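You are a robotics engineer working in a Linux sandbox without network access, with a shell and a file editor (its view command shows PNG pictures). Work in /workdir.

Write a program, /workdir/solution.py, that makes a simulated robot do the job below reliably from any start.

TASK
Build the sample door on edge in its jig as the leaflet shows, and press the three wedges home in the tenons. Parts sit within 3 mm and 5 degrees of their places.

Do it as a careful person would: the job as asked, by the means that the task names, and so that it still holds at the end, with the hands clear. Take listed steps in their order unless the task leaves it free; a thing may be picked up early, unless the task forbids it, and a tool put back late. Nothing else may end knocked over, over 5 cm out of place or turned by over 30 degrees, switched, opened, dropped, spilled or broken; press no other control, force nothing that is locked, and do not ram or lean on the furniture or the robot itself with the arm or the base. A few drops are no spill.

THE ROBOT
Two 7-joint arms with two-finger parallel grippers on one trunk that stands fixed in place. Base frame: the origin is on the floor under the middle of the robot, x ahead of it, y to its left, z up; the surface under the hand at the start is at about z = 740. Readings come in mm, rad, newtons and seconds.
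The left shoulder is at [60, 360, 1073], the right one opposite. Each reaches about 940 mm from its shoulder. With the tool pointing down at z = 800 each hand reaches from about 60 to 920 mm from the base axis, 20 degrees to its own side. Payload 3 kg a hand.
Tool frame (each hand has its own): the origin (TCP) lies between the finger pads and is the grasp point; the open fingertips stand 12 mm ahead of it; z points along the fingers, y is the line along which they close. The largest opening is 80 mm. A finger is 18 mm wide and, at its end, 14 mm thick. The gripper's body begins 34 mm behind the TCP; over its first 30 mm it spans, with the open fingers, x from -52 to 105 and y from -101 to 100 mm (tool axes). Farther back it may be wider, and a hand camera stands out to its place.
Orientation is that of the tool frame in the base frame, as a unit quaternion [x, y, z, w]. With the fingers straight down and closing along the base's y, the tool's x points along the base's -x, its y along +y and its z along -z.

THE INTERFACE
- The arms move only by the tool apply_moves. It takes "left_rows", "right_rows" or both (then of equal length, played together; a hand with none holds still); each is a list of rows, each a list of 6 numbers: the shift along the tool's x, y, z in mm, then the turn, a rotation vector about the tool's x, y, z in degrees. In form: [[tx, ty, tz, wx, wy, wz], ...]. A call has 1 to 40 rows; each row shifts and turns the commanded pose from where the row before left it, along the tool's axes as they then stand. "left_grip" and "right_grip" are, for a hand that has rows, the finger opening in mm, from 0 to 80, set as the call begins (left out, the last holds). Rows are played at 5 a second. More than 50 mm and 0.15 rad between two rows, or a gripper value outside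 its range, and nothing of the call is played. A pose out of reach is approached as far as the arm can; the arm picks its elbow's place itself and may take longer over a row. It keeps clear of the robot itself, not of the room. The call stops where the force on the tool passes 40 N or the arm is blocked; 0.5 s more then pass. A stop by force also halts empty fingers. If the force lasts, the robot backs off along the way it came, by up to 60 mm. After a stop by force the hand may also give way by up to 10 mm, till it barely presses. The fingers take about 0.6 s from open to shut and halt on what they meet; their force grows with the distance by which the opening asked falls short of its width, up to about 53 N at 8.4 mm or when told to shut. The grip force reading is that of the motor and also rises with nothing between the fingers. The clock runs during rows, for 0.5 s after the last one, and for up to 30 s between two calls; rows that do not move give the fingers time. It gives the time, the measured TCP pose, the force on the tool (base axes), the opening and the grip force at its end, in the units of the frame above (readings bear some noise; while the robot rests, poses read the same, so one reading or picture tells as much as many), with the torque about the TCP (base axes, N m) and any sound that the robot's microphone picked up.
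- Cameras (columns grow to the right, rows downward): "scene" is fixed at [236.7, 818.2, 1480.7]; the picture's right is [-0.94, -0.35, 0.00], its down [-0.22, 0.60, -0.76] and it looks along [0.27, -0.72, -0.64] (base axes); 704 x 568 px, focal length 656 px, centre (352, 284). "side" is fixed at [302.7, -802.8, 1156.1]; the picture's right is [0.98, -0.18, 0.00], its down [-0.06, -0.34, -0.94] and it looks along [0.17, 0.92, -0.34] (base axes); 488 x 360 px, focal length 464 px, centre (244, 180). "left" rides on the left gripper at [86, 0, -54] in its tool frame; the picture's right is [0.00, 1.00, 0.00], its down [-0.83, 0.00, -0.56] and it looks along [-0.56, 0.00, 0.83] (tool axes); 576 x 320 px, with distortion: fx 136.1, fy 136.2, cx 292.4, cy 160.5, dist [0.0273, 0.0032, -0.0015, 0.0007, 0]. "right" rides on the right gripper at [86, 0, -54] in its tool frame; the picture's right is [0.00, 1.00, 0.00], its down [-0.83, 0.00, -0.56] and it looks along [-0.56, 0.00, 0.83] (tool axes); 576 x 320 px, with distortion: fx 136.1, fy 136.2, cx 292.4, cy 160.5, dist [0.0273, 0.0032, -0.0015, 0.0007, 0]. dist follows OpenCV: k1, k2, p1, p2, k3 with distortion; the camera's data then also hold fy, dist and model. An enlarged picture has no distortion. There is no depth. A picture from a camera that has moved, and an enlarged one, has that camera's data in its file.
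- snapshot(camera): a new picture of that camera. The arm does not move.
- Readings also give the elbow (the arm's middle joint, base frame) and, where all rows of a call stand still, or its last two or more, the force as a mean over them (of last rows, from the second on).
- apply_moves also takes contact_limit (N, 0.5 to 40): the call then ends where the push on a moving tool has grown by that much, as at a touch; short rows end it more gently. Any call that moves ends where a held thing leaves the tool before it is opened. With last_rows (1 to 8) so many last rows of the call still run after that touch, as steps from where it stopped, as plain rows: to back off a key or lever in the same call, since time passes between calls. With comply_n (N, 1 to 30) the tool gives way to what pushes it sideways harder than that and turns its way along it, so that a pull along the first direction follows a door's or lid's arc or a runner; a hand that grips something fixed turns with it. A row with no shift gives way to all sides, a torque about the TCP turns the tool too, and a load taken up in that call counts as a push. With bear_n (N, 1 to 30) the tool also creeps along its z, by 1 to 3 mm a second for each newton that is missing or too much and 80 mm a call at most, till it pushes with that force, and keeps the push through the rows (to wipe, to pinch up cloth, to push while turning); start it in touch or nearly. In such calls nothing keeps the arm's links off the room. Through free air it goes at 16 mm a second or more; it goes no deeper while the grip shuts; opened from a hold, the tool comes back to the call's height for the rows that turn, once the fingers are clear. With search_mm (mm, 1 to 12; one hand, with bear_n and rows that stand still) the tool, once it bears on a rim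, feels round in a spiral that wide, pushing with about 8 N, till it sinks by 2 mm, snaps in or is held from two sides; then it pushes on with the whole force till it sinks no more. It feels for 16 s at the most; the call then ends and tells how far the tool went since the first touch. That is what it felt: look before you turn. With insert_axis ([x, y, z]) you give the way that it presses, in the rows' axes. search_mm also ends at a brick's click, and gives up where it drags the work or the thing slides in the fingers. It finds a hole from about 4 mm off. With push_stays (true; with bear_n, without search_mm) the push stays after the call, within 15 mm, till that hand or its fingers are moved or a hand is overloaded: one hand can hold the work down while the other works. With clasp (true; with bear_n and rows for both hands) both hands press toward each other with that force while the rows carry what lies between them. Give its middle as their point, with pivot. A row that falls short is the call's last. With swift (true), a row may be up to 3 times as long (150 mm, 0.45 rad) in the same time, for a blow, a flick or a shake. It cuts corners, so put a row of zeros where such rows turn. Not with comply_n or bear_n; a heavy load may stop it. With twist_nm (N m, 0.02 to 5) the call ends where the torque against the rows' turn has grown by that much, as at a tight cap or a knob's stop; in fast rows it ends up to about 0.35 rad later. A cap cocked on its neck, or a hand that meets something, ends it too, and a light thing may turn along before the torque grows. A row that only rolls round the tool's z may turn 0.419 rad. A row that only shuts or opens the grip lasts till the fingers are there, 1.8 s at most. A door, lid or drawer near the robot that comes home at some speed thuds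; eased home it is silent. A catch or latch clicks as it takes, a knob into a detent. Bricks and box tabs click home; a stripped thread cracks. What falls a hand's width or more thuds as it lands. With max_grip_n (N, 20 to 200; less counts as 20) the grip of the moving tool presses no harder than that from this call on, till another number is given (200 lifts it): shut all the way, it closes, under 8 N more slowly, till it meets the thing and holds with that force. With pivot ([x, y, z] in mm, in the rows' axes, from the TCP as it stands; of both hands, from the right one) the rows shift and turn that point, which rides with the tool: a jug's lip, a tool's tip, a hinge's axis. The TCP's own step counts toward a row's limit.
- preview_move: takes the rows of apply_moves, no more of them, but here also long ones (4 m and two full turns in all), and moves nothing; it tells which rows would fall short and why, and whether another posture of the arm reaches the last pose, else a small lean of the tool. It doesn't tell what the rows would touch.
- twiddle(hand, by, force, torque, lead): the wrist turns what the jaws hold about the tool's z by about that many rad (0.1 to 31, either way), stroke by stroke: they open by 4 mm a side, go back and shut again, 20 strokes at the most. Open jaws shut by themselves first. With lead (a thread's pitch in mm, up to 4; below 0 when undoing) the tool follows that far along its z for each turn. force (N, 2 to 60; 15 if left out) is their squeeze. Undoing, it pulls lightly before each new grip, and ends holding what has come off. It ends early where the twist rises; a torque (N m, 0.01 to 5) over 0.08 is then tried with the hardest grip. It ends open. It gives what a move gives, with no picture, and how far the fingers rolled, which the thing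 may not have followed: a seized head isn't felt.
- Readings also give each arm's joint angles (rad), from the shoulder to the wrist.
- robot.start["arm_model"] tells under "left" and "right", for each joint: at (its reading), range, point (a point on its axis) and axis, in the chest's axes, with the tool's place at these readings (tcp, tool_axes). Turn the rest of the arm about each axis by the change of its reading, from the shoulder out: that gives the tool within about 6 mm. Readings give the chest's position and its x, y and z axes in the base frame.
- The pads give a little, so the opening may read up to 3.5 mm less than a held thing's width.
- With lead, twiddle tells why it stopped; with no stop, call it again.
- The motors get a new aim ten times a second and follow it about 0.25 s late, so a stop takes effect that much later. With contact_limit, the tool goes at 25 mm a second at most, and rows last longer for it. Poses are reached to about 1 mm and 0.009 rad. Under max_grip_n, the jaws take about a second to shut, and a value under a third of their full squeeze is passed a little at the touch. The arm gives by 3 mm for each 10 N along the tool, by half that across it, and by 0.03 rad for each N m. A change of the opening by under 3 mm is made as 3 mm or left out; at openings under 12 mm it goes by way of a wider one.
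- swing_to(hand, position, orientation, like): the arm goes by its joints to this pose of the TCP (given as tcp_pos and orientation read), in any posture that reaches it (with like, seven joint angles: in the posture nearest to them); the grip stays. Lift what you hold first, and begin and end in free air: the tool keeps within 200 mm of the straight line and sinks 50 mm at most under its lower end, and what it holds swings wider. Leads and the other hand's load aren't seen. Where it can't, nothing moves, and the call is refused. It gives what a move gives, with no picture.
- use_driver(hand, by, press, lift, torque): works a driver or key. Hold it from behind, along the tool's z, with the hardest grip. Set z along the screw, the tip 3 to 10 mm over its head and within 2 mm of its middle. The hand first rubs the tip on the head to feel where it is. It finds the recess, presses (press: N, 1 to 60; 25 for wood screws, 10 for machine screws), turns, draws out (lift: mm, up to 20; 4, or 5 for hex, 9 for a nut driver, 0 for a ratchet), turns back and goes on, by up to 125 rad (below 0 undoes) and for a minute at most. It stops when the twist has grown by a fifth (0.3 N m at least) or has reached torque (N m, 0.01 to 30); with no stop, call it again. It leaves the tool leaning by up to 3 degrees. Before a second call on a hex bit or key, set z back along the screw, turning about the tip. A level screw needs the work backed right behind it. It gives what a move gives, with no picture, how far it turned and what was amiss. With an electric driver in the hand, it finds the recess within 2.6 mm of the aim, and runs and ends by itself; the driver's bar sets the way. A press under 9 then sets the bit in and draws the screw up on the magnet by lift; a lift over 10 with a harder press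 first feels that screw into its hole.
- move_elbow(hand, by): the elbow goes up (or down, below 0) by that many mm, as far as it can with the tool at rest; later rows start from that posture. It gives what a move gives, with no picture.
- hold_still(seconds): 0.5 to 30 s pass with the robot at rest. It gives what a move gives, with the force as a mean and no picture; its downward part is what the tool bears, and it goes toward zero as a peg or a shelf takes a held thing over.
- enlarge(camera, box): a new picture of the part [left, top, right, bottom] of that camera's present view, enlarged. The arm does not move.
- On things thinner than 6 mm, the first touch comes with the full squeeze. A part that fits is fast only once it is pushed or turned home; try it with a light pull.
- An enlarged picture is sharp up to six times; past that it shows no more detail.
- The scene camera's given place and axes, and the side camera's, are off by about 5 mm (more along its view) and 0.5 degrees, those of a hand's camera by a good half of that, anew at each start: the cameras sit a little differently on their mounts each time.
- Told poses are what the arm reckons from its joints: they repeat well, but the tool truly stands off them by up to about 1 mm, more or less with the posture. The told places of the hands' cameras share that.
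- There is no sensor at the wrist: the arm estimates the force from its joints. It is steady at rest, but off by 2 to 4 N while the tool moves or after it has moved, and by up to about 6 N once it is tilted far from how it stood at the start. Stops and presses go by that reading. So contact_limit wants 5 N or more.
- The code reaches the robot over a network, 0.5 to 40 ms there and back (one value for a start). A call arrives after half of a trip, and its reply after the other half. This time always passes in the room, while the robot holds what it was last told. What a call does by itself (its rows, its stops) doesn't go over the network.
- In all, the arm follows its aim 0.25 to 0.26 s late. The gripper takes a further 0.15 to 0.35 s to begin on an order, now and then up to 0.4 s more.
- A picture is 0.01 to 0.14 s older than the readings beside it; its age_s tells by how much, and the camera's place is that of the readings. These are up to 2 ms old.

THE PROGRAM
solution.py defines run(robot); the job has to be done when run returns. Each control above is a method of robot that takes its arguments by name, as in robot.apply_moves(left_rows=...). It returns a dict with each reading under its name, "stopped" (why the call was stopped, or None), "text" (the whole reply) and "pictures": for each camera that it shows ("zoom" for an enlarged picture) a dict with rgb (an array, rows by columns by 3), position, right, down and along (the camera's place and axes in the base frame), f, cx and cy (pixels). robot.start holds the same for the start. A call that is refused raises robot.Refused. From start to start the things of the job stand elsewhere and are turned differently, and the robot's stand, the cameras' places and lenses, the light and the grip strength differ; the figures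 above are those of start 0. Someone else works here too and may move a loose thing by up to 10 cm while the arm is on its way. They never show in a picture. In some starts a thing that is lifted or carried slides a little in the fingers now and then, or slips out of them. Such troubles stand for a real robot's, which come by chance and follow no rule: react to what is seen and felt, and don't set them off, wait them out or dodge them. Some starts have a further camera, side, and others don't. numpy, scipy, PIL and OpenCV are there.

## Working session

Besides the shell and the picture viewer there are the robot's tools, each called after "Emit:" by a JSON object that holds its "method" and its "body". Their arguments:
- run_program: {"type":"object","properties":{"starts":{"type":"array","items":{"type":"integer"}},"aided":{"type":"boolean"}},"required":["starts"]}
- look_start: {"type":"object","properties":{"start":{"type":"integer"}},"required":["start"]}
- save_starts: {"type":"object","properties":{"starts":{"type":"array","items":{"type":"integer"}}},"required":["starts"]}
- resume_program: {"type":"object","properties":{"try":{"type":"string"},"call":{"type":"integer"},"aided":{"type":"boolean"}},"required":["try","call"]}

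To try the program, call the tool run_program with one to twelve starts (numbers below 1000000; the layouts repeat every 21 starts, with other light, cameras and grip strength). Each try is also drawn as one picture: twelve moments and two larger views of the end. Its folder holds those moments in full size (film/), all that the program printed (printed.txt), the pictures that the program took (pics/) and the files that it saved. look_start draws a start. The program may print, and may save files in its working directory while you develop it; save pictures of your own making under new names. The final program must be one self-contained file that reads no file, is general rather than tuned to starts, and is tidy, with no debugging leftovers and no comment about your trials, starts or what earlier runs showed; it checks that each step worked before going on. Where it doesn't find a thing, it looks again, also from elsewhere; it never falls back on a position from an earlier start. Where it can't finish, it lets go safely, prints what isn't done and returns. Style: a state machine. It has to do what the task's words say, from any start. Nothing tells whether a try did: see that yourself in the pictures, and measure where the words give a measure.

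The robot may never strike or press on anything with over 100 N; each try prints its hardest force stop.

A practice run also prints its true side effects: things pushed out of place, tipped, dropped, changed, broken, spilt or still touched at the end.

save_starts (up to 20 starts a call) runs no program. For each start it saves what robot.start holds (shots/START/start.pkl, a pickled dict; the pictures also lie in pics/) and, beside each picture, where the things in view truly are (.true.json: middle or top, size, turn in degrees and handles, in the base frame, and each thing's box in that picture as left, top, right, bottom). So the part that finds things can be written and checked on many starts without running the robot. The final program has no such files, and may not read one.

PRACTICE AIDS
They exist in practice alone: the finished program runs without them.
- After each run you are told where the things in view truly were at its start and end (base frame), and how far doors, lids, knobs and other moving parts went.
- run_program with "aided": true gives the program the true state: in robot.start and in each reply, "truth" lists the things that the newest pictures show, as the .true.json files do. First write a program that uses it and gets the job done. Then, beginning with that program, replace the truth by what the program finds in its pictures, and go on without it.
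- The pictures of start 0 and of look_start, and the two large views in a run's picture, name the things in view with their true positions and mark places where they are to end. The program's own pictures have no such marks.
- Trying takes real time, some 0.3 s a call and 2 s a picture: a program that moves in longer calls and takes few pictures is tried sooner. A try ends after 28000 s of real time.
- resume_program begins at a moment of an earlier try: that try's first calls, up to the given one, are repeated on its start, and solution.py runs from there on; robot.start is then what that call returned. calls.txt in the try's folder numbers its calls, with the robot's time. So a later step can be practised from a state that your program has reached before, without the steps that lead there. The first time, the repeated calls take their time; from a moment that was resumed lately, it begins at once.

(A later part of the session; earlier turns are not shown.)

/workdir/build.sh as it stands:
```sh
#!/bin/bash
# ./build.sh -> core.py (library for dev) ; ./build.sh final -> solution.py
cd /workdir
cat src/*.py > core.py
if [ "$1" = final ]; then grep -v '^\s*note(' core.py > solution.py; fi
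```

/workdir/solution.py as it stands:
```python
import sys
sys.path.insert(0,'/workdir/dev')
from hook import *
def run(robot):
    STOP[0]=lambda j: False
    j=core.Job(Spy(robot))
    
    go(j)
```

```bash
cd /workdir; cat src/70_*
```

```text
# ---------------------------------------------------------------- taking, passing on and setting down

ROLLS = (-18, -12, -6, 6, 12, 18)
STAND_OFF = 60.0
EASY = 3.5      # the highest cost of a grasp that is taken without making room first

# How a part may be set down: on a face if the hold allows it, else with an end first or on edge.
FLAT = [(turn(axis, angle), 0) for axis in (X, Y) for angle in (90, -90)]
ASLANT = [(turn(axis, angle), 20 + abs(abs(angle) - 90) / 5) for slant in (15, 30, 50) for axis in (X, Y)
          for angle in (90 + slant, 90 - slant, slant - 90, -slant - 90)]
ON_EDGE = [(np.eye(4), 20), (turn(X, 180), 20)]
RESTS = {"stile": [(np.eye(4), 0), (turn(X, 90), 3), (turn(X, -90), 3), (turn(X, 180), 6)],
         "rail": FLAT + ASLANT, "board": FLAT[:2] + ON_EDGE + ASLANT, "wedge": FLAT + ON_EDGE + ASLANT}


class Pick:
    """A way for one arm to take one thing."""

    def __init__(self, cost, arm, thing, grasp, opening):
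        self.cost, self.arm, self.thing, self.grasp, self.opening = cost, arm, thing, grasp, opening


class Hands(Cell):
    def pick_costs(self, arm, thing, grasps, extra=()):
        obstacles = np.vstack([self.room_for(arm, [thing]), *extra])
        costs, openings = free_grasps(thing.pose, grasps, obstacles)
        tools = thing.pose @ grasps.poses
        costs = arm.reach_costs(tools, costs, obstacles)
        before = offset(tools, -STAND_OFF * way_in(tools))
        return np.where(np.isfinite(arm.reach_costs(before, costs, obstacles)), costs, np.inf), openings

    def plan_pick(self, thing, onward=None, extra=()):
        """The best way to take the thing, or None.  onward(arm, grasps) gives the cost of what follows."""
        best, chance = None, np.random.default_rng(len(thing.attempts))
        for rolls in ((0,), ROLLS):
            grasps = grasps_of(thing.name, rolls)
            for arm in self.arms:
                costs, openings = self.pick_costs(arm, thing, grasps, extra)
                free = np.flatnonzero(np.isfinite(costs))
                if len(free):
                    totals = costs[free] + (onward(arm, grasps[free]) if onward else 0)
                    totals += thing.attempts.count(arm.name) * (0.5 + 2 * chance.random(len(free)))
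                    i = free[totals.argmin()]
                    if best is None or totals.min() < best[0]:
                        best = totals.min(), Pick(costs[i], arm, thing, grasps[i], openings[i])
            if best and best[1].cost < 2.5:
                break

    def covered(self, thing, others):
        """True if one of the others lies on the thing."""
        others = [other.boxes() for other in others if other is not thing]
        lifted = moved_boxes(raised(np.tile(thing.pose, (3, 1, 1)), (4, 10, 20)), thing.shape.boxes)
        return bool(others) and least_gaps(lifted, np.vstack(others)).min() < -1.5

    def confirm(self, arm, thing):
        """Look at the thing from close by and put its pose right.  Asks less of one that was found here again."""
        near = [other for other in self.all_but(thing) if other.loose
                and box_gaps(other.boxes(), thing.boxes(), 90).min() < 90]
        views = self.close_look(arm, [thing] + near, arm.tool[:3, 3] + 60 * arm.tool[:3, 2], 190, 0.45)
        value, pose = look_for(views, thing, [thing.pose, levelled(thing.pose)], self.all_but(thing))
        note(f"confirm {thing.name} q {value:.2f} moved {np.round(apart(thing.pose, pose), 1)}", views=views, things=[Thing(thing.name, thing.shape, pose)] + near)
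        if value < 0.48 - 0.06 * min(len(thing.attempts), 4):
            raise Lost(f"the {thing.name} is not where it was")
        thing.pose = pose
        for other in near if len(thing.attempts) == 1 else ():
            share, count = coloured_share(views, other, self.all_but(other))
            note(f"  near {other.name} colour {share:.2f} {count}", quiet=share > 0.7 or count < 20)
            if count > 20 and share < 0.4:
                raise Lost(f"the {other.name} is not where it was")

    def close_on(self, arm, thing, tool, way, grasp):
        """Go in along the way, shut the fingers and check the width of what they hold."""
        start = arm.tool
        self.straight(arm, offset(tool, -22 * way))
        if self.straight(arm, tool, 8, contact_limit=8):
            self.straight(arm, start)
            raise Lost(f"the fingers met something beside the {thing.name}")
        self.set_grip(arm, 0)
        if not grasp.widths - 11 < arm.opening < grasp.widths + 2.5 or arm.opening < 3:
            self.set_grip(arm, min(80, max(arm.opening, grasp.widths) + 8))
            self.straight(arm, start)
            raise Lost(f"the fingers did not get the {thing.name}")
        grip = inverse(arm.tool) @ thing.pose @ grasp.poses @ inverse(grasp.holds)
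        arm.held, arm.grip = thing, offset(grip, (inverse(grasp.holds)[1, 3] - grip[1, 3]) * Y)

    def lift(self, arm, height=70.0):
        """Take the hand up or back into the open, by the freest of a few straight ways."""
        start, obstacles = arm.tool, self.obstacles(arm)
        ways = [Z, -way_in(start), -start[:3, 2]] + [unit(Z + 0.4 * turn(Z, yaw)[:3, 0]) for yaw in range(0, 360, 45)]

        def freedom(option):
            way, length = option
            tools = np.array([offset(start, way * distance) for distance in (8, 20, 40, height, length)])
            if not arm.solve(tools[-1], arm.joints)[1][0]:
                return -np.inf
            gaps = arm.gaps(tools, obstacles, None, arm.load())
            return np.minimum(gaps[:4], 3).sum() + min(gaps[4], 16) / 8 + way[2] - length / 100

        way, length = max(itertools.product(ways, (height, height + 50)), key=freedom)
        stopped = self.straight(arm, offset(start, 20 * way), 10, contact_limit=15)
        stopped = stopped or self.straight(arm, offset(start, length * way))
        if stopped:
            raise Lost(f"the {arm.name} hand was stopped as it rose: {stopped}")

    def take_up(self, pick):
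        """Take a thing and lift it.  False if the hand does not get there or turns out to have no room."""
        arm, thing = pick.arm, pick.thing
        tool = thing.pose @ pick.grasp.poses
        if not self.approach(arm, thing, offset(tool, -STAND_OFF * way_in(tool)), pick.opening):
            return False
        tool = thing.pose @ pick.grasp.poses
        if arm.gaps(tool, self.obstacles(arm, [thing]))[0] < -0.3:
            return False
        self.close_on(arm, thing, tool, way_in(tool), pick.grasp)
        self.lift(arm)
        self.measure_grip(arm)
        thing.attempts = []
        return True

    def approach(self, arm, thing, tool, opening):
        self.park(self.other(arm))
        self.set_grip(arm, opening)
        thing.attempts.append(arm.name)
        if not self.try_travel(arm, tool):
            return False
        self.confirm(arm, thing)
        return True

    def measure_grip(self, arm, views=None):
        """Find how the held part lies in the fingers, also after it has slid."""
        thing = arm.held
        views = views or self.close_look(arm, [thing], arm.tool[:3, 3], 200)
        value, pose = in_fingers(views, thing, arm.tool, self.all_but(thing))
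        note(f"grip {thing.name} q {value:.2f} opening {arm.opening} change {to_twist(inverse(arm.tool) @ pose @ inverse(arm.grip)) * [1, 1, 1, 57, 57, 57]}", views=views, things=[Thing(thing.name, thing.shape.outline, pose)])
        if value < 0.3:
            raise Trouble(f"the {thing.name} cannot be made out in the fingers")
        thing.pose, arm.grip = pose, inverse(arm.tool) @ pose

    def let_go(self, arm):
        """Open the fingers as far as there is room, so that nothing clings to them, and take the hand away."""
        thing, arm.held = arm.held, None
        obstacles, way = self.obstacles(arm, [thing]), way_in(arm.tool)
        tools = np.array([offset(arm.tool, -distance * way) for distance in (0, 20, 40, STAND_OFF)])
        openings = np.minimum(arm.opening + np.array([40, 30, 20, 12, 8]), 80)
        gaps = np.array([arm.gaps(tools, obstacles, opening).min() for opening in openings])
        self.set_grip(arm, openings[np.argmax(gaps > min(gaps.max() - 0.2, 2))])
        stopped = self.straight(arm, tools[-1], 12)
        if stopped:
            raise Lost(f"the {arm.name} hand caught on its way back: {stopped}")

    # -- from hand to hand

    def meeting_places(self, holder, others, costs):
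        """Tool poses for the holder, best first, at which the free hand should reach one of the others."""
        partner, chance, count = self.other(holder), np.random.default_rng(0), 30000
        parts = np.tile(np.eye(4), (count, 1, 1))
        parts[:, :3, :3] = Rotation.random(count, random_state=0).as_matrix()
        parts[:, :3, 3] = (chance.uniform((-170, -200, 110), (0, 200, 360), (count, 3))
                           + (self.bench[0, 3], 0, BENCH_HEIGHT))
        parts[:len(others)] = holder.held.pose
        which = np.arange(count) % len(others)
        tools = {holder: parts @ inverse(holder.grip), partner: parts @ others[which]}
        total = costs[which] + (parts[:, 2, 3] - BENCH_HEIGHT) / 250
        guess = total.copy()
        for arm, tool in tools.items():
            wrist = tool[:, :3, 3] - 215 * tool[:, :3, 2]
            guess += (np.linalg.norm(tool[:, :3, 2] - unit((0.3, -0.6 * arm.side, -0.7)), axis=1) ** 2
                      + ((np.linalg.norm(wrist - arm.pivots[0], axis=1) - 520) / 170) ** 2)
        guess[:len(others)] = -1
        kept, joints = np.argsort(guess)[:900], {}
        total = total[kept]
        for arm in self.arms:
            joints[arm], strain = arm.postures(tools[arm][kept])
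            total += strain + 0.4 * np.abs(joints[arm] - arm.joints).max(1)
        room = np.vstack([self.room(), holder.base_box(), partner.base_box()])
        for k in np.argsort(total)[:min(250, np.isfinite(total).sum())]:
            mine, theirs = tools[holder][kept[k]], tools[partner][kept[k]]
            held = holder.boxes(mine, joints[holder][k])
            if (holder.gaps(mine, room, None, holder.load(), joints[holder][k])[0] > 45
                    and holder.gaps(along_z(mine, -STAND_OFF), room)[0] > 20
                    and partner.gaps(theirs, room, None, None, joints[partner][k])[0] > 30
                    and box_gaps(partner.link_boxes(joints[partner][k])[0], held).min() > 45
                    and partner.gaps(theirs, held[-4:])[0] > 45):
                note(f"meet cost {total[k]:.1f} at {parts[kept[k], :3, 3]} stay {kept[k] < len(others)}")
                yield mine

    def meet(self, holder, others, costs):
        """Bring the held part to where the free hand reaches one of the other tool poses, given in the part's frame.

        Both hands go there; returns the index of the pose.
        """
        partner = self.other(holder)
        for tool in itertools.islice(self.meeting_places(holder, others, costs), 12):
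            if apart(tool, holder.tool)[0] > 1:
                if holder.gaps(tool, partner.boxes(), None, holder.load(), holder.postures(tool)[0])[0] < 30:
                    self.park(partner)
                if not self.try_travel(holder, tool):
                    continue
            tools, obstacles = holder.held.pose @ others, self.obstacles(partner)
            joints, strain = partner.postures(tools)
            total = costs + strain + 0.4 * np.abs(joints - partner.joints).max(1)
            total[partner.gaps(tools, obstacles, None, None, joints) < 10] = np.inf
            total[partner.gaps(tools, self.room(), None, None, joints) < 20] = np.inf
            for i in np.argsort(total)[:3]:
                if total[i] < costs.min() + 5 and self.try_travel(partner, tools[i]):
                    return i
        raise Trouble("the hands find no place to meet")

    @staticmethod
    def beside(hold, width, grasps):
        """The gap between a hand that holds a part and another that comes to each of the grasps."""
        stages = ((0, 0), (0, 20), (30, 20), (60, 20))
        holding = np.vstack([moved_boxes(along_z(hold, -back), hand_boxes(width + play)) for back, play in stages])
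        return np.min([least_gaps(moved_boxes(along_z(grasps.holds, -back), hand_boxes(grasps.widths + play)), holding, 25)
                       for back, play in stages], axis=0)

    def pass_on(self, giver, grasps, costs):
        """Hand the held part to the other hand, which takes it with one of the cheapest of these grasps."""
        taker, thing = self.other(giver), giver.held
        best = np.argsort(costs)[:min(6, (costs < costs.min() + 1.5).sum())]
        self.set_grip(taker, min(80, grasps.widths[best].max() + 22))
        grasp = grasps[best[self.meet(giver, along_z(grasps.holds[best], -STAND_OFF), costs[best])]]
        self.set_grip(taker, min(80, grasp.widths + 22))
        views = self.close_look(taker, [thing], thing.pose[:3, 3], 200, 0.4, 2)
        poses = [thing.pose @ shift(*slide * thing.shape.length_axis) for slide in (0, -6, 6, -12, 12)]
        value, pose = look_for(views, thing, poses, self.all_but(thing))
        note(f"pass_on q {value:.2f} moved {np.round(apart(pose, thing.pose), 1)}", views=views, things=[Thing(thing.name, thing.shape, pose)])
        if value < 0.35:
            self.measure_grip(giver)
            return
        tool = pose @ grasp.holds
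        if taker.gaps(tool, giver.boxes())[0] < 1:
            thing.pose, giver.grip = pose, inverse(giver.tool) @ pose
            return
        self.close_on(taker, Thing(thing.name, thing.shape, pose), tool, tool[:3, 2], grasp)
        taker.held, giver.held = thing, None
        self.set_grip(giver, min(80, giver.opening + 20))
        if self.straight(giver, along_z(giver.tool, -STAND_OFF - 20), 12):
            raise Trouble(f"the {giver.name} hand caught on the {thing.name}")
        self.park(giver)
        self.measure_grip(taker)

    def identify(self, holder):
        """Tell a held rail's kind, and which way its groove faces, from a look at each narrow side."""
        thing, looker, grooved = holder.held, self.other(holder), []
        hand = moved_boxes(inverse(holder.grip), hand_boxes(holder.opening))
        for side in (1, -1):
            strip = np.array([(19 * side, 0, z) for z in range(-65, 50, 10)])
            poses, hidden = [], []
            for rise, aside, roll in itertools.product((-40, 0, 40), (-20, 0, 20), range(0, 360, 60)):
                pose = (shift(18 * side, 0, -10) @ turn(Z, aside + 90 * (1 - side)) @ turn(Y, rise - 90) @ turn(Z, roll)
                        @ shift(z=-190) @ shift(*-looker.mount[:3, 3]))
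                eye = (pose @ looker.mount)[:3, 3]
                if least_gaps(moved_boxes(pose[None], hand_boxes(looker.opening)), hand)[0] > 30:
                    poses.append(pose)
                    hidden.append(np.isfinite(rays_into_boxes(eye, unit(strip - eye), hand)).mean())
            self.meet(holder, np.array(poses), 5 * np.array(hidden))
            views = self.close_look(looker, [thing], thing.pose[:3, 3], 200, 0.3, 1)
            grooved.append(groove_darkness(views, thing, side) > 0.25)
        if not any(grooved):
            raise Trouble("no groove is seen on the rail")
        thing.name = "lock rail" if all(grooved) else "end rail"
        thing.shape, thing.sure = SHAPES[thing.name], True
        if not grooved[0]:
            holder.grip = holder.grip @ turn(Z, 180)
            thing.pose = holder.tool @ holder.grip

    # -- making room

    def easy_grasps(self, thing):
        """The cheapest grasp from straight above for each place along the part and each way round."""
        grasps = grasps_of(thing.name)
        upright = np.flatnonzero((thing.pose @ grasps.poses)[:, 2, 2] < -0.97)
        grasps = grasps[upright[np.argsort(grasps.costs[upright])]]
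        kinds = np.column_stack([grasps.poses[:, :3, 3] @ thing.shape.length_axis, grasps.poses[:, :3, 0]])
        return grasps[np.sort(np.unique(kinds.round(), axis=0, return_index=True)[1])]

    def ease(self, poses, grasps, obstacles):
        """For each pose of a part, the room (up to 12 mm) that its freest grasp has, less where it is hard to reach."""
        tools = (poses[:, None] @ grasps.poses).reshape(-1, 4, 4)
        boxes = moved_boxes(tools, np.tile(hand_boxes(grasps.widths + 16), (len(poses), 1, 1)))
        lowest = obstacles[:, 2] < BENCH_HEIGHT
        room = np.minimum(least_gaps(boxes, obstacles[~lowest], 12), least_gaps(boxes, obstacles[lowest], 12) * 10)
        reach = np.min([np.abs(np.linalg.norm((tools[:, :3, 3] - arm.pivots[0])[:, :2], axis=1) - 550)
                        for arm in self.arms], axis=0)
        return (room - np.maximum(reach - 190, 0) / 4).reshape(len(poses), -1).max(1)

    def on_bench(self, points, margin):
        local = moved(inverse(self.bench), points)[..., :2]
        return ((local > np.maximum(BENCH_TOP[0], WORK_AREA[0])[:2] + margin)
                & (local < BENCH_TOP[-1, :2] - margin)).all(-1)

    def slides(self, thing, top):
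        """The moves about its top that bring a lying part to more room, best first, with nothing in their way."""
        obstacles, lifted = self.room([thing]), raised(thing.pose, 2.5)
        sideways = (0, -12, 12, -30, 30, -55, 55, -85, 85, -120, 120, -170, 170, -230, 230)
        moves = np.array([shift(*(top + (x, y, 0))) @ turn(Z, yaw) @ shift(*-top)
                          for x, y, yaw in itertools.product(range(-120, 121, 6), sideways, range(-48, 49, 6))])
        moves = moves[self.on_bench((moves @ thing.pose)[:, :3, 3], 45)
                      & (least_gaps(thing.boxes(moves @ lifted), obstacles, 5) > 1.5)]
        if not len(moves):
            return moves
        least = min(box_gaps(thing.boxes(lifted), obstacles).min(), 2) - 0.5
        paths = np.array([between(lifted, move @ lifted, 1e9, 1e9, 8) for move in moves]).reshape(-1, 4, 4)
        moves = moves[least_gaps(thing.boxes(paths), obstacles, 5).reshape(-1, 8).min(1) > least]
        poses = np.concatenate([moves @ thing.pose, thing.pose[None]])
        ease = self.ease(poses, self.easy_grasps(thing), obstacles)
        sizes = np.array([np.dot(apart(pose, thing.pose), (1, 1.5)) for pose in poses])
        gain = (ease - ease[-1] - sizes / 25)[:-1]
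        return moves[np.argsort(-gain)[:(gain > 0).sum()]]

    def plan_drag(self, thing, needed):
        """A way to slide a lying part, by the fingertips on its back, to where a grasp costs no more than needed."""
        box = thing.boxes()[0]
        axes, along = box[6:].reshape(3, 3), thing.pose[:3, :3] @ thing.shape.length_axis
        if np.abs(axes[2]).max() < 0.99 or abs(along[2]) > 0.1:
            return None
        top, along = box[:3] + Z * (np.abs(axes[2]) @ box[3:6]), unit(along * (1, 1, 0))
        opening = float(np.clip(2 * box[3:6].max() - 45, 0, 75))
        presses = [frame(np.column_stack([np.cross(along, -Z), along, -Z]), top) @ turn(Z, yaw) @ turn(Y, tilt)
                   @ shift(9 * np.sign(tilt), 0, -12) for tilt in (0, -15, 15, -30, 30) for yaw in (0, 180)]
        pose, tried = thing.pose, []
        for move in self.slides(thing, top)[:60]:
            if len(tried) > 5 or any(sum(apart(move @ pose, other)) < 14 for other in tried):
                continue
            options = [(np.inf, None, None)]
            for arm, press in itertools.product(self.arms, presses):
                tools = np.array([raised(press, STAND_OFF), press, *between(press, move @ press, 1e9, 1e9, 4)])
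                room = self.room_for(arm, [thing])
                if arm.gaps(tools, room, opening).min() > 3:
                    cost = arm.reach_costs(tools, 4 * (1 + tools[:, 2, 2]), room).max()
                    options.append((cost + thing.attempts.count(arm.name), arm, press))
            cost, arm, press = min(options, key=first)
            if np.isfinite(cost):
                tried.append(move @ pose)
                thing.pose = move @ pose
                pick, thing.pose = self.plan_pick(thing), pose
                if (pick.cost if pick else np.inf) <= needed:
                    note(f"drag {thing.name} by {(move @ pose - pose)[:3, 3]} {apart(move, np.eye(4))[1]:.0f} deg {arm.name} cost {cost:.1f} then {pick and pick.cost}")
                    return arm, thing, inverse(pose) @ press, opening, move @ pose
        return None

    def drag(self, arm, thing, press, opening, goal):
        if not self.approach(arm, thing, raised(thing.pose @ press, STAND_OFF), opening):
            return
        self.straight(arm, raised(thing.pose @ press, 12))
        if self.straight(arm, raised(thing.pose @ press, -9), 3, contact_limit=5):
            end = goal @ press
            end[2, 3] = arm.tool[2, 3]
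            self.straight(arm, end, 7, bear_n=7, insert_axis=(-arm.tool[2, :3]).tolist())
            thing.pose = goal
        self.lift(arm, 50)

    def plan_parking(self, arm, extra=(), shunned=()):
        """A tool pose that sets the held part down, or None.

        It can be taken from there again although the extra boxes stand, and lies well off the shunned things.
        """
        thing, obstacles = arm.held, self.room_for(arm)
        spots = [moved(self.bench, (x, y, 0)) for x in range(-215, 320, 25) for y in range(-480, 450, 30)]
        best = (np.inf, None)
        for face, penalty in RESTS[family(thing.name)]:
            if penalty >= best[0]:
                break
            face = raised(face, -moved(face, thing.shape.corners)[:, 2].min())
            if (face @ inverse(arm.grip))[2, 2] > -0.2:
                continue
            turns = np.array([turn(Z, yaw) @ face for yaw in range(0, 360, 15)])
            poses = offset(np.tile(turns, (len(spots), 1, 1)), np.repeat(spots, len(turns), 0))
            poses = poses[self.on_bench(posed_points(poses, thing.shape.corners), 8).all(1)]
            clear = least_gaps(thing.boxes(poses), obstacles[obstacles[:, 2] > BENCH_HEIGHT], 30)
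            poses, clear = poses[clear > 12], clear[clear > 12]
            costs = penalty + np.linalg.norm(poses[:, :3, 3] - thing.pose[:3, 3], axis=1) / 300 + (30 - clear) / 12
            for other in shunned:
                if other is not thing and len(poses):
                    costs += (115 - least_gaps(thing.boxes(poses), other.boxes(), 115)) / 15
            poses, costs = poses[np.argsort(costs)[:1500]], np.sort(costs)[:1500]
            grasps = self.easy_grasps(Thing(thing.name, thing.shape, face))
            again = grasps[np.flatnonzero(np.linalg.norm(grasps.poses[:, :3, 3], axis=1) < 50)[:12]]
            if len(again.poses) and len(poses):
                costs += np.where(self.ease(poses, again, np.vstack([self.room(), *extra])) > 7, 0, 15)
            tools = poses @ inverse(arm.grip)
            costs += np.where(arm.gaps(tools, obstacles, min(80, arm.opening + 14)) > 0.3, 0, np.inf)
            costs += np.degrees(np.arccos(np.clip((tools[:, :3, 0] @ arm.tool[:3, 0]), -1, 1))) / 150
            costs = arm.reach_costs(tools, costs, obstacles)
            if len(costs) and costs.min() < best[0]:
                best = costs.min(), tools[costs.argmin()]
        return best[1]

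    def set_down(self, arm, tool):
        self.park(self.other(arm))
        self.travel(arm, raised(tool, 45))
        self.straight(arm, raised(tool, 12))
        self.lower(arm, 15)

    def lower(self, arm, depth):
        """Go down until the held part touches, and let it go."""
        self.straight(arm, raised(arm.tool, -depth), 4, contact_limit=6)
        self.let_go(arm)
```

```bash
cd /workdir; cat src/80_*; 
```

```text
# ---------------------------------------------------------------- fitting the parts into the door

STILE_TOP = JIG_FLOOR + 2 * STILE_HALF
TENON_TOP = STILE_TOP - SHOULDER_LOW + RAIL_HALF
DOOR_TOP = STILE_TOP - SHOULDER_LOW + SHOULDER_HIGH + 2 * STILE_HALF

# A part goes in tilted, so that one long edge of it dips under the rim, and is slid against the far
# wall before it is set upright.  Height of the rim over the bench, half width at that edge, tilt
# (degrees), where the edge starts and ends across the door, how deep it dips.
ENTRIES = {"hinge stile": (26.0, 11.0, 8.0, -2.5, 1.2, 3.3), "rail": (STILE_TOP, 4.5, 15.0, -2.3, 2.0, 2.5),
           "board": (TENON_TOP, 4.5, 0.0, 0.0, 0.0, 2.0), "lock stile": (TENON_TOP, SLOT, 20.0, 3.5, -2.0, 2.2),
           "wedge": (DOOR_TOP, 4.3, 12.0, -1.5, 1.3, 2.0)}


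class Seat:
    """A place in the door, in the jig's frame, and the thing that sits there."""

    def __init__(self, name, x, z, base=None, turned=False):
        self.name, self.base = name, base
        self.fill(None)
        self.place, self.spin = shift(x, 0, z), turn(Z, 180 * turned)
        self.entry = ENTRIES.get(name) or ENTRIES[family(name)]
        self.bottom = SHAPES[name].low[2]
        self.depth = self.entry[0] - z - self.bottom
        self.play = 0.7 if name == "hinge stile" else 1.3      # step along the door between attempts

    def fill(self, thing):
        self.thing, self.snapped, self.checks, self.settled = thing, False, 0, False

    def takes(self, thing):
        return thing.name == self.name if thing.sure else family(thing.name) == family(self.name)

    def pose(self, jig, across=0.0, height=0.0, tilt=0.0):
        """The seated pose, or one that is shifted and tilted about the leading edge."""
        door = self.base.thing.pose @ inverse(self.base.place) if self.base and self.base.thing else jig
        edge = shift(0, self.entry[1], self.bottom)
        return door @ self.place @ shift(0, across, height) @ edge @ turn(X, -tilt) @ inverse(edge) @ self.spin

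    def rise(self, jig, pose):
        """How far the higher end of a thing in that pose is above its place."""
        ends = np.outer((-1, 1), SHAPES[self.name].high * X)
        return (moved(pose, ends) - moved(self.pose(jig), ends))[:, 2].max()

    def hover(self, jig):
        """Over the rim; a stile waits to one side, where it does not hide the door from the camera."""
        return self.pose(jig, 30 if family(self.name) == "stile" else self.entry[3], self.depth + 12, self.entry[2])

    def way_in(self, jig):
        _, _, tilt, start, end, dip = self.entry
        steps = [(start, -12, tilt), (start, -4, tilt), (start, dip, tilt), (start, dip, tilt)]
        if tilt:
            steps += [((start + end) / 2, dip, tilt), (end, dip, tilt), (end, dip + 0.4, tilt)]
            steps += [(end, dip + 0.4 + 2 * t, tilt * (1 - t)) for t in np.linspace(0, 1, 7)[1:]]
            steps += [(end, dip + 3.5, 0), (0, dip + 3.5, 0)]
        return [self.pose(jig, across, self.depth - depth, angle) for across, depth, angle in steps]


def leaflet_steps():
    """The seats, step by step as the leaflet shows them."""
    hinge = Seat("hinge stile", 0, JIG_FLOOR + STILE_HALF)
    lock, rail = Seat("lock stile", 0, DOOR_TOP - STILE_HALF, hinge), STILE_TOP - SHOULDER_LOW
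    rails = [Seat("end rail", -PITCH, rail, hinge), Seat("lock rail", 0, rail, hinge),
             Seat("end rail", PITCH, rail, hinge, True)]
    boards = [[Seat(colour + " board", x, STILE_TOP - GROOVE + BOARD_HALF * (2 * row + 1), hinge)
               for x in (PITCH / 2, -PITCH / 2)] for row, colour in enumerate(("red", "white", "red"))]
    wedges = [Seat("wedge", x, TENON_TOP - FORK_DEPTH + WEDGE_HALF, lock) for x in (0, PITCH, -PITCH)]
    return [[hinge], rails, *boards, [lock], wedges]


class Fitter(Hands):
    def __init__(self, robot):
        super().__init__(robot)
        self.steps = leaflet_steps()
        self.seats = [seat for step in self.steps for seat in step]

    @property
    def jig(self):
        return self.thing("jig").pose

    def built(self):
        return [seat.thing for seat in self.seats if seat.thing]

    def seat_costs(self, arm, seat, holds, widths):
        """For tool poses in the part's frame: the cost of fitting it so, which way round, and the height to let go at."""
        obstacles, symmetries = self.room_for(arm), SHAPES[seat.name].symmetries
        costs, drops = np.full((2, len(symmetries), len(holds)), np.inf)
        board = family(seat.name) == "board"
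        heights, needed = ([135, 110, *range(84, -1, -6)], 3.0) if board else ([24, 12, 0], 0.3)
        for k, symmetry in enumerate(symmetries):
            tools = seat.pose(self.jig) @ symmetry @ holds
            left = np.flatnonzero((tools[:, 2, 2] < -0.45) & (tools[:, 2, 3] > seat.pose(self.jig)[2, 3] - 4)
                                  & ((widths < 20) | (not board)))
            if not len(left):
                continue
            hand, room = hand_boxes(widths[left] + 8), np.full(len(tools), -1.0)
            free = np.min([least_gaps(moved_boxes(pose @ symmetry @ holds[left], hand), obstacles, 5)
                           for pose in (seat.hover(self.jig), seat.way_in(self.jig)[2])], axis=0) > 0.5
            for height in [h for h in heights if h < seat.depth]:
                gaps = least_gaps(moved_boxes(raised(tools[left[free]], height), hand[free]), obstacles, 5)
                free[free] = gaps > needed
                drops[k, left[free]], room[left[free]] = height, gaps[gaps > needed]
            cost = (3 * (1 + tools[:, 2, 2]) + 3 * np.abs(tools[:, :3, 1] @ self.jig[:3, 0]) + drops[k] / 25
                    + np.maximum(4 - room, 0) / 4)
            cost[drops[k] > (85 if board else 0)] = np.inf
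            costs[k] = arm.reach_costs(raised(tools, np.minimum(drops[k], 100)), cost, obstacles)
        best, each = costs.argmin(0), np.arange(len(holds))
        return costs[best, each], best, drops[best, each]

    def seat_grasps(self, arm, name, seats):
        """The square grasps that let the arm fit the part into one of the seats, with all their costs."""
        grasps = grasps_of(name)
        costs = grasps.costs + np.min([self.seat_costs(arm, seat, grasps.holds, grasps.widths)[0] for seat in seats], axis=0)
        if family(name) == "rail":
            costs += 1.5 * (grasps.widths > 10)
        return grasps[np.isfinite(costs)], costs[np.isfinite(costs)]

    def line_up(self, arm, seat):
        """Look at the held part and the door together.  Returns the arm's error there."""
        references, kind = [self.thing("jig"), *self.built()], family(seat.name)
        rim = moved(seat.pose(self.jig), (0, 0, seat.depth + seat.bottom))
        views = self.close_look(arm, [arm.held, *references], rim, 150 if kind == "stile" else 100, 0.25, 4)
        error = self.arm_error(views, references)
        if kind == "rail":
            views += self.close_look(arm, [arm.held], arm.tool[:3, 3], 50, 0.3, 1)
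        self.measure_grip(arm, views)
        note(f"line_up {seat.name} {seat.place[0, 3]} {arm.name} error {to_twist(inverse(arm.tool) @ error @ arm.tool) * [1, 1, 1, 57, 57, 57]}", views=views, things=references)
        return error

    def snap_heard(self):
        return "snap" in self.sounds or "click" in self.sounds

    def enter(self, seat, thing):
        """Take the thing to be in its seat until a look shows otherwise."""
        seat.fill(thing)
        seat.snapped, thing.pose, thing.loose = self.snap_heard(), seat.pose(self.jig), False

    def sink(self, arm, seat, goal, drop):
        """Lower the part that has entered its seat, and press a wedge.  True if it goes deep enough."""
        self.straight(arm, raised(goal, 0 if drop else -6), 5, contact_limit=18)
        note(f"  lowered drop {drop} at {to_twist(inverse(goal) @ arm.tool) * [1, 1, 1, 57, 57, 57]} force {arm.force}")
        short = arm.tool[2, 3] - goal[2, 3]
        if seat.name != "wedge":
            return short < 6
        if short < 10 and not self.snap_heard():
            self.follow(arm, [arm.tool] * 10, bear_n=30, insert_axis=(-arm.tool[2, :3]).tolist())
            note(f"  pressed at {to_twist(inverse(goal) @ arm.tool) * [1, 1, 1, 57, 57, 57]} force {arm.force}")
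        return short < 10 or self.snap_heard()

    def insert(self, arm, seat):
        """Bring the held part into its seat and let it go.  False if the hold does not allow that."""
        thing, self.sounds = arm.held, ""
        self.park(self.other(arm))
        for attempt, along in enumerate((0.0, 0.0, 0.0, 1.0, -1.0, 2.0, -2.0)):
            costs, which, drops = self.seat_costs(arm, seat, inverse(arm.grip)[None], np.array([arm.opening]))
            if not np.isfinite(costs[0]):
                return False
            symmetry, hover = thing.shape.symmetries[which[0]], seat.hover(self.jig)
            if attempt == 0 or apart(thing.pose, hover @ symmetry)[1] > 45:
                self.travel(arm, raised(hover, 35) @ symmetry @ inverse(arm.grip))
            self.straight(arm, hover @ symmetry @ inverse(arm.grip))
            before = arm.grip
            error = offset(self.line_up(arm, seat), self.jig[:3, 0] * along * seat.play)
            if max(apart(before, arm.grip)) > 4:
                continue
            hold = symmetry @ inverse(arm.grip)
            way = [error @ pose @ hold for pose in seat.way_in(self.jig)]
            stopped = self.follow(arm, between(arm.tool, way[0], 12, 3) + way[1:])
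            note(f"  entered {attempt} {stopped} at {to_twist(inverse(way[-1] @ inverse(hold) @ inverse(symmetry)) @ arm.tool @ inverse(hold) @ inverse(symmetry)) * [1, 1, 1, 57, 57, 57]} force {arm.force}")
            if not stopped and self.sink(arm, seat, error @ seat.pose(self.jig, 0, drops[0]) @ hold, drops[0]):
                self.enter(seat, thing)
                self.let_go(arm)
                return True
            if self.straight(arm, raised(arm.tool, way[0][2, 3] - arm.tool[2, 3]), 6):
                raise Trouble(f"the {thing.name} is stuck")
        raise Trouble(f"the {thing.name} does not go in")

    def press_down(self, seat, pose):
        """Push the seat's thing, which is in that pose, down with the shut fingertips; a stile at its higher end."""
        shape, self.sounds = seat.thing.shape, ""
        spots = moved(pose, [(x, 0, shape.high[2]) for x in ((-95, 95) if family(seat.name) == "stile" else (0,))])
        tools = np.array([frame(self.jig[:3, :3], spots[spots[:, 2].argmax()]) @ turn(Z, yaw) @ DOWN @ turn(Y, tilt)
                          @ shift(9 * np.sign(tilt), 0, -12) for yaw in range(0, 360, 90) for tilt in (0, -15, 15)])
        options = []
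        for arm in self.arms:
            room = self.room_for(arm, [seat.thing])
            costs = np.where(arm.gaps(raised(tools, -4), room, 0) > 1.5, 40 * (1 + tools[:, 2, 2]), np.inf)
            options += [(cost, arm, tool, room) for cost, tool in zip(arm.reach_costs(tools, costs, room), tools)]
        cost, arm, tool, room = min(options, key=first)
        if np.isfinite(cost):
            above = raised(tool, self.jig[2, 3] + max(TENON_TOP + 55, tool[2, 3] - self.jig[2, 3] + 25) - tool[2, 3])
            way = np.array(between(raised(tool, 6), raised(tool, -seat.rise(self.jig, pose) - 14), 1.5, 1))
            self.park(self.other(arm))
            self.set_grip(arm, 0)
            self.travel(arm, above)
            if not self.straight(arm, way[0], 10):
                self.follow(arm, way[arm.gaps(way, room) > 0.5], contact_limit=36 if seat.name == "wedge" else 20)
            note(f"  press {seat.name} {arm.name} at {to_twist(inverse(tool) @ arm.tool) * [1, 1, 1, 57, 57, 57]} force {arm.force}")
            seat.snapped |= self.snap_heard()
            self.straight(arm, above, 12)

    def inspect(self, views, seat):
        """Whether the seat's thing is there (None if it is hidden), and its pose.  A new one may sit high."""
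        thing, nominal, others = seat.thing, seat.pose(self.jig), self.all_but(seat.thing)
        value, pose = 1.0, nominal
        if not seat.settled:
            fits = [look_for(views, thing, [raised(nominal, height)], others, SEATED)
                    for height in np.arange(0, seat.depth, 4)]
            value, pose = max(fits, key=lambda pair: pair[0] - min(apart(pair[1], nominal)[0], 8) / 150)
            pose = pose if value > 0.25 else nominal
        share, count = coloured_share(views, Thing(thing.name, thing.shape, pose), others)
        note(f"{'check' if seat.settled and share > 0.7 else 'seen'} {seat.name} {seat.place[0, 3]} q {value:.2f} colour {share:.2f} {count} off {to_twist(inverse(nominal) @ pose) * [1, 1, 1, 57, 57, 57]}")
        return None if count < 5 else bool(share > 0.45 and value > 0.25), pose

    def view_door(self, arm, seat):
        """Pictures of the door's face from the robot's side that show the thing in this seat."""
        things = [self.thing("jig"), *self.built()]
        wanted = moved(seat.pose(self.jig), seat.thing.shape.lattice(0))
        middle = (wanted.mean(0) + np.mean([thing.pose[:3, 3] for thing in things], axis=0)) / 2
        eyes = [(middle + self.jig[:3, :3] @ (x * arm.side, y, z), abs(x) / 40 + abs(y - z - 10) / 70)
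                for x in (0, 50, 110) for y, z in ((240, 160), (210, 200), (170, 240), (120, 280))]
        if not self.aim(arm, middle, eyes, wanted):
            return []
        views = self.close_look(arm, things, middle, 230, 0.45, 4)
        fit(views, things[:2], station_priors(views), self.things, (3.0, 1.2))
        note("view_door", views=views, things=things)
        return views
```

```bash
cd /workdir; cat src/90_*; cat dev/mk.sh dev/ed.py
```

```text
# ---------------------------------------------------------------- the job as a state machine

class Job(Fitter):
    """Each state is a method that returns the name of the next state."""

    PATIENCE, STAMINA = 12, 70      # troubles and states allowed for one part

    def __init__(self, robot):
        super().__init__(robot)
        self.state, self.calibrated = "start", False
        self.arm, self.task = self.arms[0], None    # the arm at work and its plan
        self.open = []                              # the seats it works for; none while it clears the way
        self.targets, self.stuck = [], []           # the parts to be taken next, and those that need more room
        self.passes = 0                             # detours since the held part was taken up

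    def run(self):
        reached, troubles, states = 0, 0, 0
        while self.state != "finish":
            note(f"== {self.state}", job=self)
            try:
                self.state = getattr(self, self.state)()
            except Exception as trouble:
                print(f"Trouble in state {self.state}: {trouble}")
                note(f"TROUBLE {trouble}", trouble=trouble)
                self.state, troubles = "recover", troubles + 1
            states += 1
            if len(self.built()) > reached:
                reached, troubles, states = len(self.built()), 0, 0
            if troubles >= self.PATIENCE or states >= self.STAMINA:
                self.state = "finish"
        self.finish()

    def start(self):
        views = self.first_look() + self.survey(STATIONS[0])
        self.calibrate(views)
        self.calibrated = True
        self.take_stock(views)
        return "choose"

    def search(self):
        views = self.survey(STATIONS[0])
        fit(views, self.things[:len(FIXTURES)], station_priors(views), self.things, (4.0, 1.2))
        self.take_stock(views)
        return "choose"

    def take_stock(self, views):
        """Find all parts anew; if some are missing, once more with pictures from other places."""
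        if not self.find_parts(views):
            self.find_parts(views + self.survey(STATIONS[1]))

    def find_parts(self, views):
        tried = [thing for thing in self.things if thing.attempts]
        self.things = [thing for thing in self.things if not thing.loose]
        for seat in self.seats:
            if seat.thing and self.inspect(views, seat)[0] is False:
                self.things.remove(seat.thing)
                seat.fill(None)
        missing = [seat.name for seat in self.seats if not seat.thing]
        for stand, slots, names in (("board rack", RACK_SLOTS, ("red board", "white board")),
                                    ("wedge stand", WEDGE_SLOTS, ("wedge",))):
            for thing in in_slots(views, [self.thing(stand).pose @ slot for slot in slots], names, self.things):
                if thing.name in missing:
                    missing.remove(thing.name)
                    self.add_loose(thing, tried)
        hulls = {}
        for kinds in (("hinge stile", "lock stile"), ("lock rail", "end rail"), ("red board",), ("white board",), ("wedge",)):
            colour = SHAPES[kinds[0]].colour
            while names := [name for name in kinds if name in missing]:
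                if colour not in hulls:
                    hulls[colour] = Hull(views, colour, moved(self.bench, WORK_AREA), self.things)
                thing, value = pick_out(hulls[colour], kinds if "end rail" in kinds else names, self.things)
                note(f"found {thing and thing.name} {value:.2f} {thing and thing.pose[:3, 3]} {thing and thing.pose[2, :3]}")
                if value < 0.35:
                    break
                missing.remove(thing.name if thing.name in names else names[0])
                self.add_loose(thing, tried)
                hulls[colour].explain([thing], [thing])
        note(f"missing {missing}")
        return not missing

    def add_loose(self, thing, earlier):
        thing.loose = True
        self.things.append(thing)
        for other in earlier:
            if apart(other.pose, thing.pose)[0] < 15:
                thing.attempts = other.attempts

    def finished_door(self):
        return [as_box(block(-165, 165, -18, 18, 0, TENON_TOP + 10), self.jig)]

    def in_the_way(self, thing):
        """True if the thing hinders the building, or the door would hinder taking it."""
        zone = np.array([as_box(block(-175, 175, -30, 30, 0, 300), self.jig),
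                         as_box(block(-200, 200, -125, 125, 52, 300), self.jig)])
        if box_gaps(thing.boxes(), zone).min() < 0:
            return True
        if self.built() or thing.shape.colour != "wood":
            return False
        everything = self.things
        self.things = [other for other in everything if not other.loose or other.shape.colour != "wood"]
        pick = self.plan_pick(thing, None, self.finished_door())
        self.things = everything
        return pick is None or pick.cost > 2.7

    def choose(self):
        self.task = next((seat for seat in self.seats if seat.thing and not seat.settled), None)
        if self.task:
            return "check"
        step = next((step for step in self.steps if not all(seat.thing for seat in step)), None)
        if step is None:
            return "finish"
        seats = [seat for seat in step if not seat.thing]
        wanted = [thing for thing in self.loose() if any(seat.takes(thing) for seat in seats)]
        if not wanted:
            raise Lost(f"no {seats[0].name} is found")
        hindering = [thing for thing in self.loose() if thing not in wanted and self.in_the_way(thing)]
        self.targets, self.open, self.stuck = hindering or wanted, [] if hindering else seats, []
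        note(f"step {seats[0].name} hindering {[(thing.name, thing.pose[:2, 3].round()) for thing in hindering]}")
        self.task = self.best_pick(self.bare(self.targets), EASY, None if hindering else self.onward_costs(seats))
        return "fetch" if self.task else "make_room"

    def loose(self):
        return [thing for thing in self.things if thing.loose]

    def bare(self, things):
        return [thing for thing in things if not self.covered(thing, self.loose())]

    def best_pick(self, things, limit, onward=None):
        picks = [pick for pick in (self.plan_pick(thing, onward) for thing in things) if pick and pick.cost <= limit]
        return min(picks, key=lambda pick: pick.cost + len(pick.thing.attempts), default=None)

    def make_room(self):
        """No target is easy to take: clear away what lies on or beside one, slide it, or take it as it is."""
        self.stuck = list(self.targets)
        for thing in self.stuck:
            self.stuck += [other for other in self.loose() if other not in self.stuck and self.covered(thing, [other])]
        bare, boxes = self.bare(self.stuck), np.vstack([thing.boxes() for thing in self.stuck])
        gaps = {thing: box_gaps(thing.boxes(), boxes, 110).min() for thing in self.bare(self.loose())
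                if thing not in self.stuck and thing.shape.colour == "wood"}
        beside = sorted((thing for thing in gaps if gaps[thing] < 100), key=gaps.get)
        ways = (("fetch", [thing for thing in bare if thing not in self.targets], EASY),
                ("fetch", [thing for thing in beside if gaps[thing] < 20], EASY), ("slide", bare, EASY),
                ("fetch", beside, EASY), ("slide", bare, 2 * EASY), ("fetch", bare, np.inf),
                ("fetch", self.stuck, np.inf), ("slide", bare + beside, np.inf))
        for state, things, limit in ways:
            for thing in things:
                self.task = self.plan_drag(thing, limit) if state == "slide" else self.best_pick([thing], limit)
                if self.task:
                    self.open = self.open if thing in self.targets else []
                    return state
        raise Trouble(f"the {self.targets[0].name} cannot be grasped")

    def onward_costs(self, seats):
        """A function that prices what follows a grasp: fitting the part at once, or passing it on first."""
        name = seats[0].name
        fitting = {arm: self.seat_grasps(arm, name, seats) for arm in self.arms}

        def onward(arm, grasps):
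            costs = np.full(len(grasps.holds), 6.0)
            theirs, their_costs = fitting[self.other(arm)]
            for i in np.argsort(their_costs)[:4]:
                room = self.beside(theirs.holds[i], theirs.widths[i], grasps)
                costs = np.minimum(costs, np.where(room > 6, 2.0 + their_costs[i], np.inf))
            if family(name) == "rail":
                return costs
            return np.min([costs] + [self.seat_costs(arm, seat, grasps.holds, grasps.widths)[0] for seat in seats], axis=0)

        return onward

    def slide(self):
        self.drag(*self.task)
        return "choose"

    def fetch(self):
        self.arm, self.passes = self.task.arm, 0
        note(f"fetch {self.task.thing.name} at {self.task.thing.pose[:3, 3]} {self.arm.name} cost {self.task.cost:.1f} grasp {self.task.grasp.poses[:3, 3]} z {(self.task.thing.pose @ self.task.grasp.poses)[:3, 2]} width {self.task.grasp.widths} opening {self.task.opening}")
        if not self.take_up(self.task):
            return "choose"
        return "deliver" if self.open else "put_aside"

    def put_aside(self):
        tool = self.plan_parking(self.arm, self.finished_door(), self.stuck)
        if tool is None:
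            raise Trouble(f"there is no place for the {self.arm.held.name}")
        thing = self.arm.held
        self.set_down(self.arm, tool)
        return "choose" if self.passes == 0 and np.abs(thing.pose[2, :3]).max() > 0.995 else "search"

    def deliver(self):
        """Fit the held part at once if the hold allows it, else pass it to the other hand."""
        arm, thing = self.arm, self.arm.held
        if not thing.sure:
            self.identify(arm)
        seats, hold = [seat for seat in self.open if seat.takes(thing)], inverse(arm.grip)
        if not seats or self.passes > 4:
            return "put_aside"
        costs = [self.seat_costs(arm, seat, hold[None], np.array([arm.opening]))[0][0] for seat in seats]
        theirs, their_costs = self.seat_grasps(self.other(arm), thing.name, seats)
        their_costs += np.where(self.beside(hold, arm.opening, theirs) > 5, 0, np.inf)
        ours, our_costs = self.seat_grasps(arm, thing.name, seats)
        options = [min(costs), 2 + their_costs.min(initial=np.inf), 4 + our_costs.min(initial=np.inf)]
        note(f"deliver {thing.name} {arm.name} options {np.round(options, 1)}")
        if not np.isfinite(options).any():
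            return "put_aside"
        if np.argmin(options) == 0:
            self.task = seats[np.argmin(costs)]
            return "fit_in"
        if np.argmin(options) == 2:
            best, theirs = ours[our_costs.argmin()], grasps_of(thing.name)
            room = np.minimum(self.beside(hold, arm.opening, theirs), self.beside(best.holds, best.widths, theirs))
            their_costs = np.where(room > 3, theirs.costs + (25 - room) / 10, np.inf)
            if not np.isfinite(their_costs).any():
                return "put_aside"
        self.passes += 1
        self.pass_on(arm, theirs, their_costs)
        self.arm = next(each for each in self.arms if each.held)
        return "deliver"

    def fit_in(self):
        seat, thing = self.task, self.arm.held
        try:
            if self.insert(self.arm, seat):
                return "check"
        except Lost:
            if not self.arm.held and apart(thing.pose, seat.pose(self.jig))[0] < seat.depth + 30:
                self.enter(seat, thing)
            raise
        self.passes += 1
        return "deliver"

    def check(self):
        """Look whether the newest part sits in its place, and the others still do."""
        seat, there = self.task, None
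        seat.checks += 1
        for arm in (self.arm, self.other(self.arm)):
            if there is None:
                views = self.view_door(arm, seat)
                there, pose = self.inspect(views, seat)
        gone = [other.name for other in self.seats if other.thing and other is not seat
                and self.inspect(views, other)[0] is False] + [seat.name] * (there is False)
        if gone and seat.checks < 3:
            raise Lost(f"the {gone[0]} does not sit in its place")
        rise = seat.rise(self.jig, pose)
        if (rise > 2.5 or seat.name == "wedge" and not seat.snapped) and seat.checks < 4:
            self.task = seat, pose
            return "press"
        seat.settled = True
        if rise > 4.5 and family(seat.name) != "board":
            seat.thing.pose, seat.thing.loose = pose, True
            seat.fill(None)
        elif len(self.built()) == 1:
            seat.thing.pose = pose
        return "choose"

    def press(self):
        self.press_down(*self.task)
        return "choose"

    def get_clear(self, arm):
        if arm.gaps(arm.tool, self.obstacles(arm), None, arm.load())[0] < 15:
            self.lift(arm, 50)

    def recover(self):
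        """Carry on with a part that is still in a hand; else take stock again."""
        holder = next((arm for arm in self.arms if arm.held), None)
        self.passes += 2
        if holder and self.passes > 9:
            self.lower(holder, 300)
        for arm in sorted(self.arms, key=lambda arm: arm is holder):
            self.get_clear(arm)
        if not (holder and holder.held):
            return "search" if self.calibrated else "start"
        self.arm = holder
        if self.passes < 7:
            self.measure_grip(holder)
        return "deliver" if self.open and self.passes < 5 else "put_aside"

    def empty_hand(self, arm):
        if arm.held:
            tool = self.plan_parking(arm)
            if tool is not None:
                self.try_travel(arm, raised(tool, 45))
            self.lower(arm, 300)

    def finish(self):
        for action, arm in itertools.product((self.get_clear, self.empty_hand, self.park), self.arms):
            try:
                action(arm)
            except (Trouble, self.robot.Refused) as trouble:
                print(f"Trouble at the end: {trouble}")
        undone = [seat.name for seat in self.seats if not seat.settled]
        print("Not done: " + ", ".join(undone) if undone else "The door is built and wedged.")


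def run(robot):
    Job(robot).run()
#!/bin/bash
# dev/mk.sh 'stop expr' [run call] : writes a dev stub into solution.py
cd /workdir; ./build.sh
if [ -n "$2" ]; then P=$(ls -d /workdir/runs/$2_*)/st/$(printf %04d $3).pkl; J="restore(robot,'$P')"; else J="core.Job(Spy(robot))"; fi
cat > solution.py <<F
import sys
sys.path.insert(0,'/workdir/dev')
from hook import *
def run(robot):
    STOP[0]=lambda j: $1
    j=$J
    $4
    go(j)
F
def sub(path, old, new, count=1):
    s=open(path).read()
    assert s.count(old)>=1, (path, old[:60])
    assert count!=1 or s.count(old)==1, ('many',path,old[:60])
    open(path,'w').write(s.replace(old,new))
def span(path, start, end, new):
    """replace from start up to (not including) end"""
    s=open(path).read()
    assert s.count(start)==1,(path,start,s.count(start))
    a=s.index(start); b=s.index(end,a+len(start)) if end else len(s)
    open(path,'w').write(s[:a]+new+s[b:])
G,M,V,A,F,R,C,H,D,J=['/workdir/src/'+n+'.py' for n in '10_geometry 20_models 30_vision 40_arm 50_finding 55_grasps 60_cell 70_hands 80_door 90_job'.split()]
```

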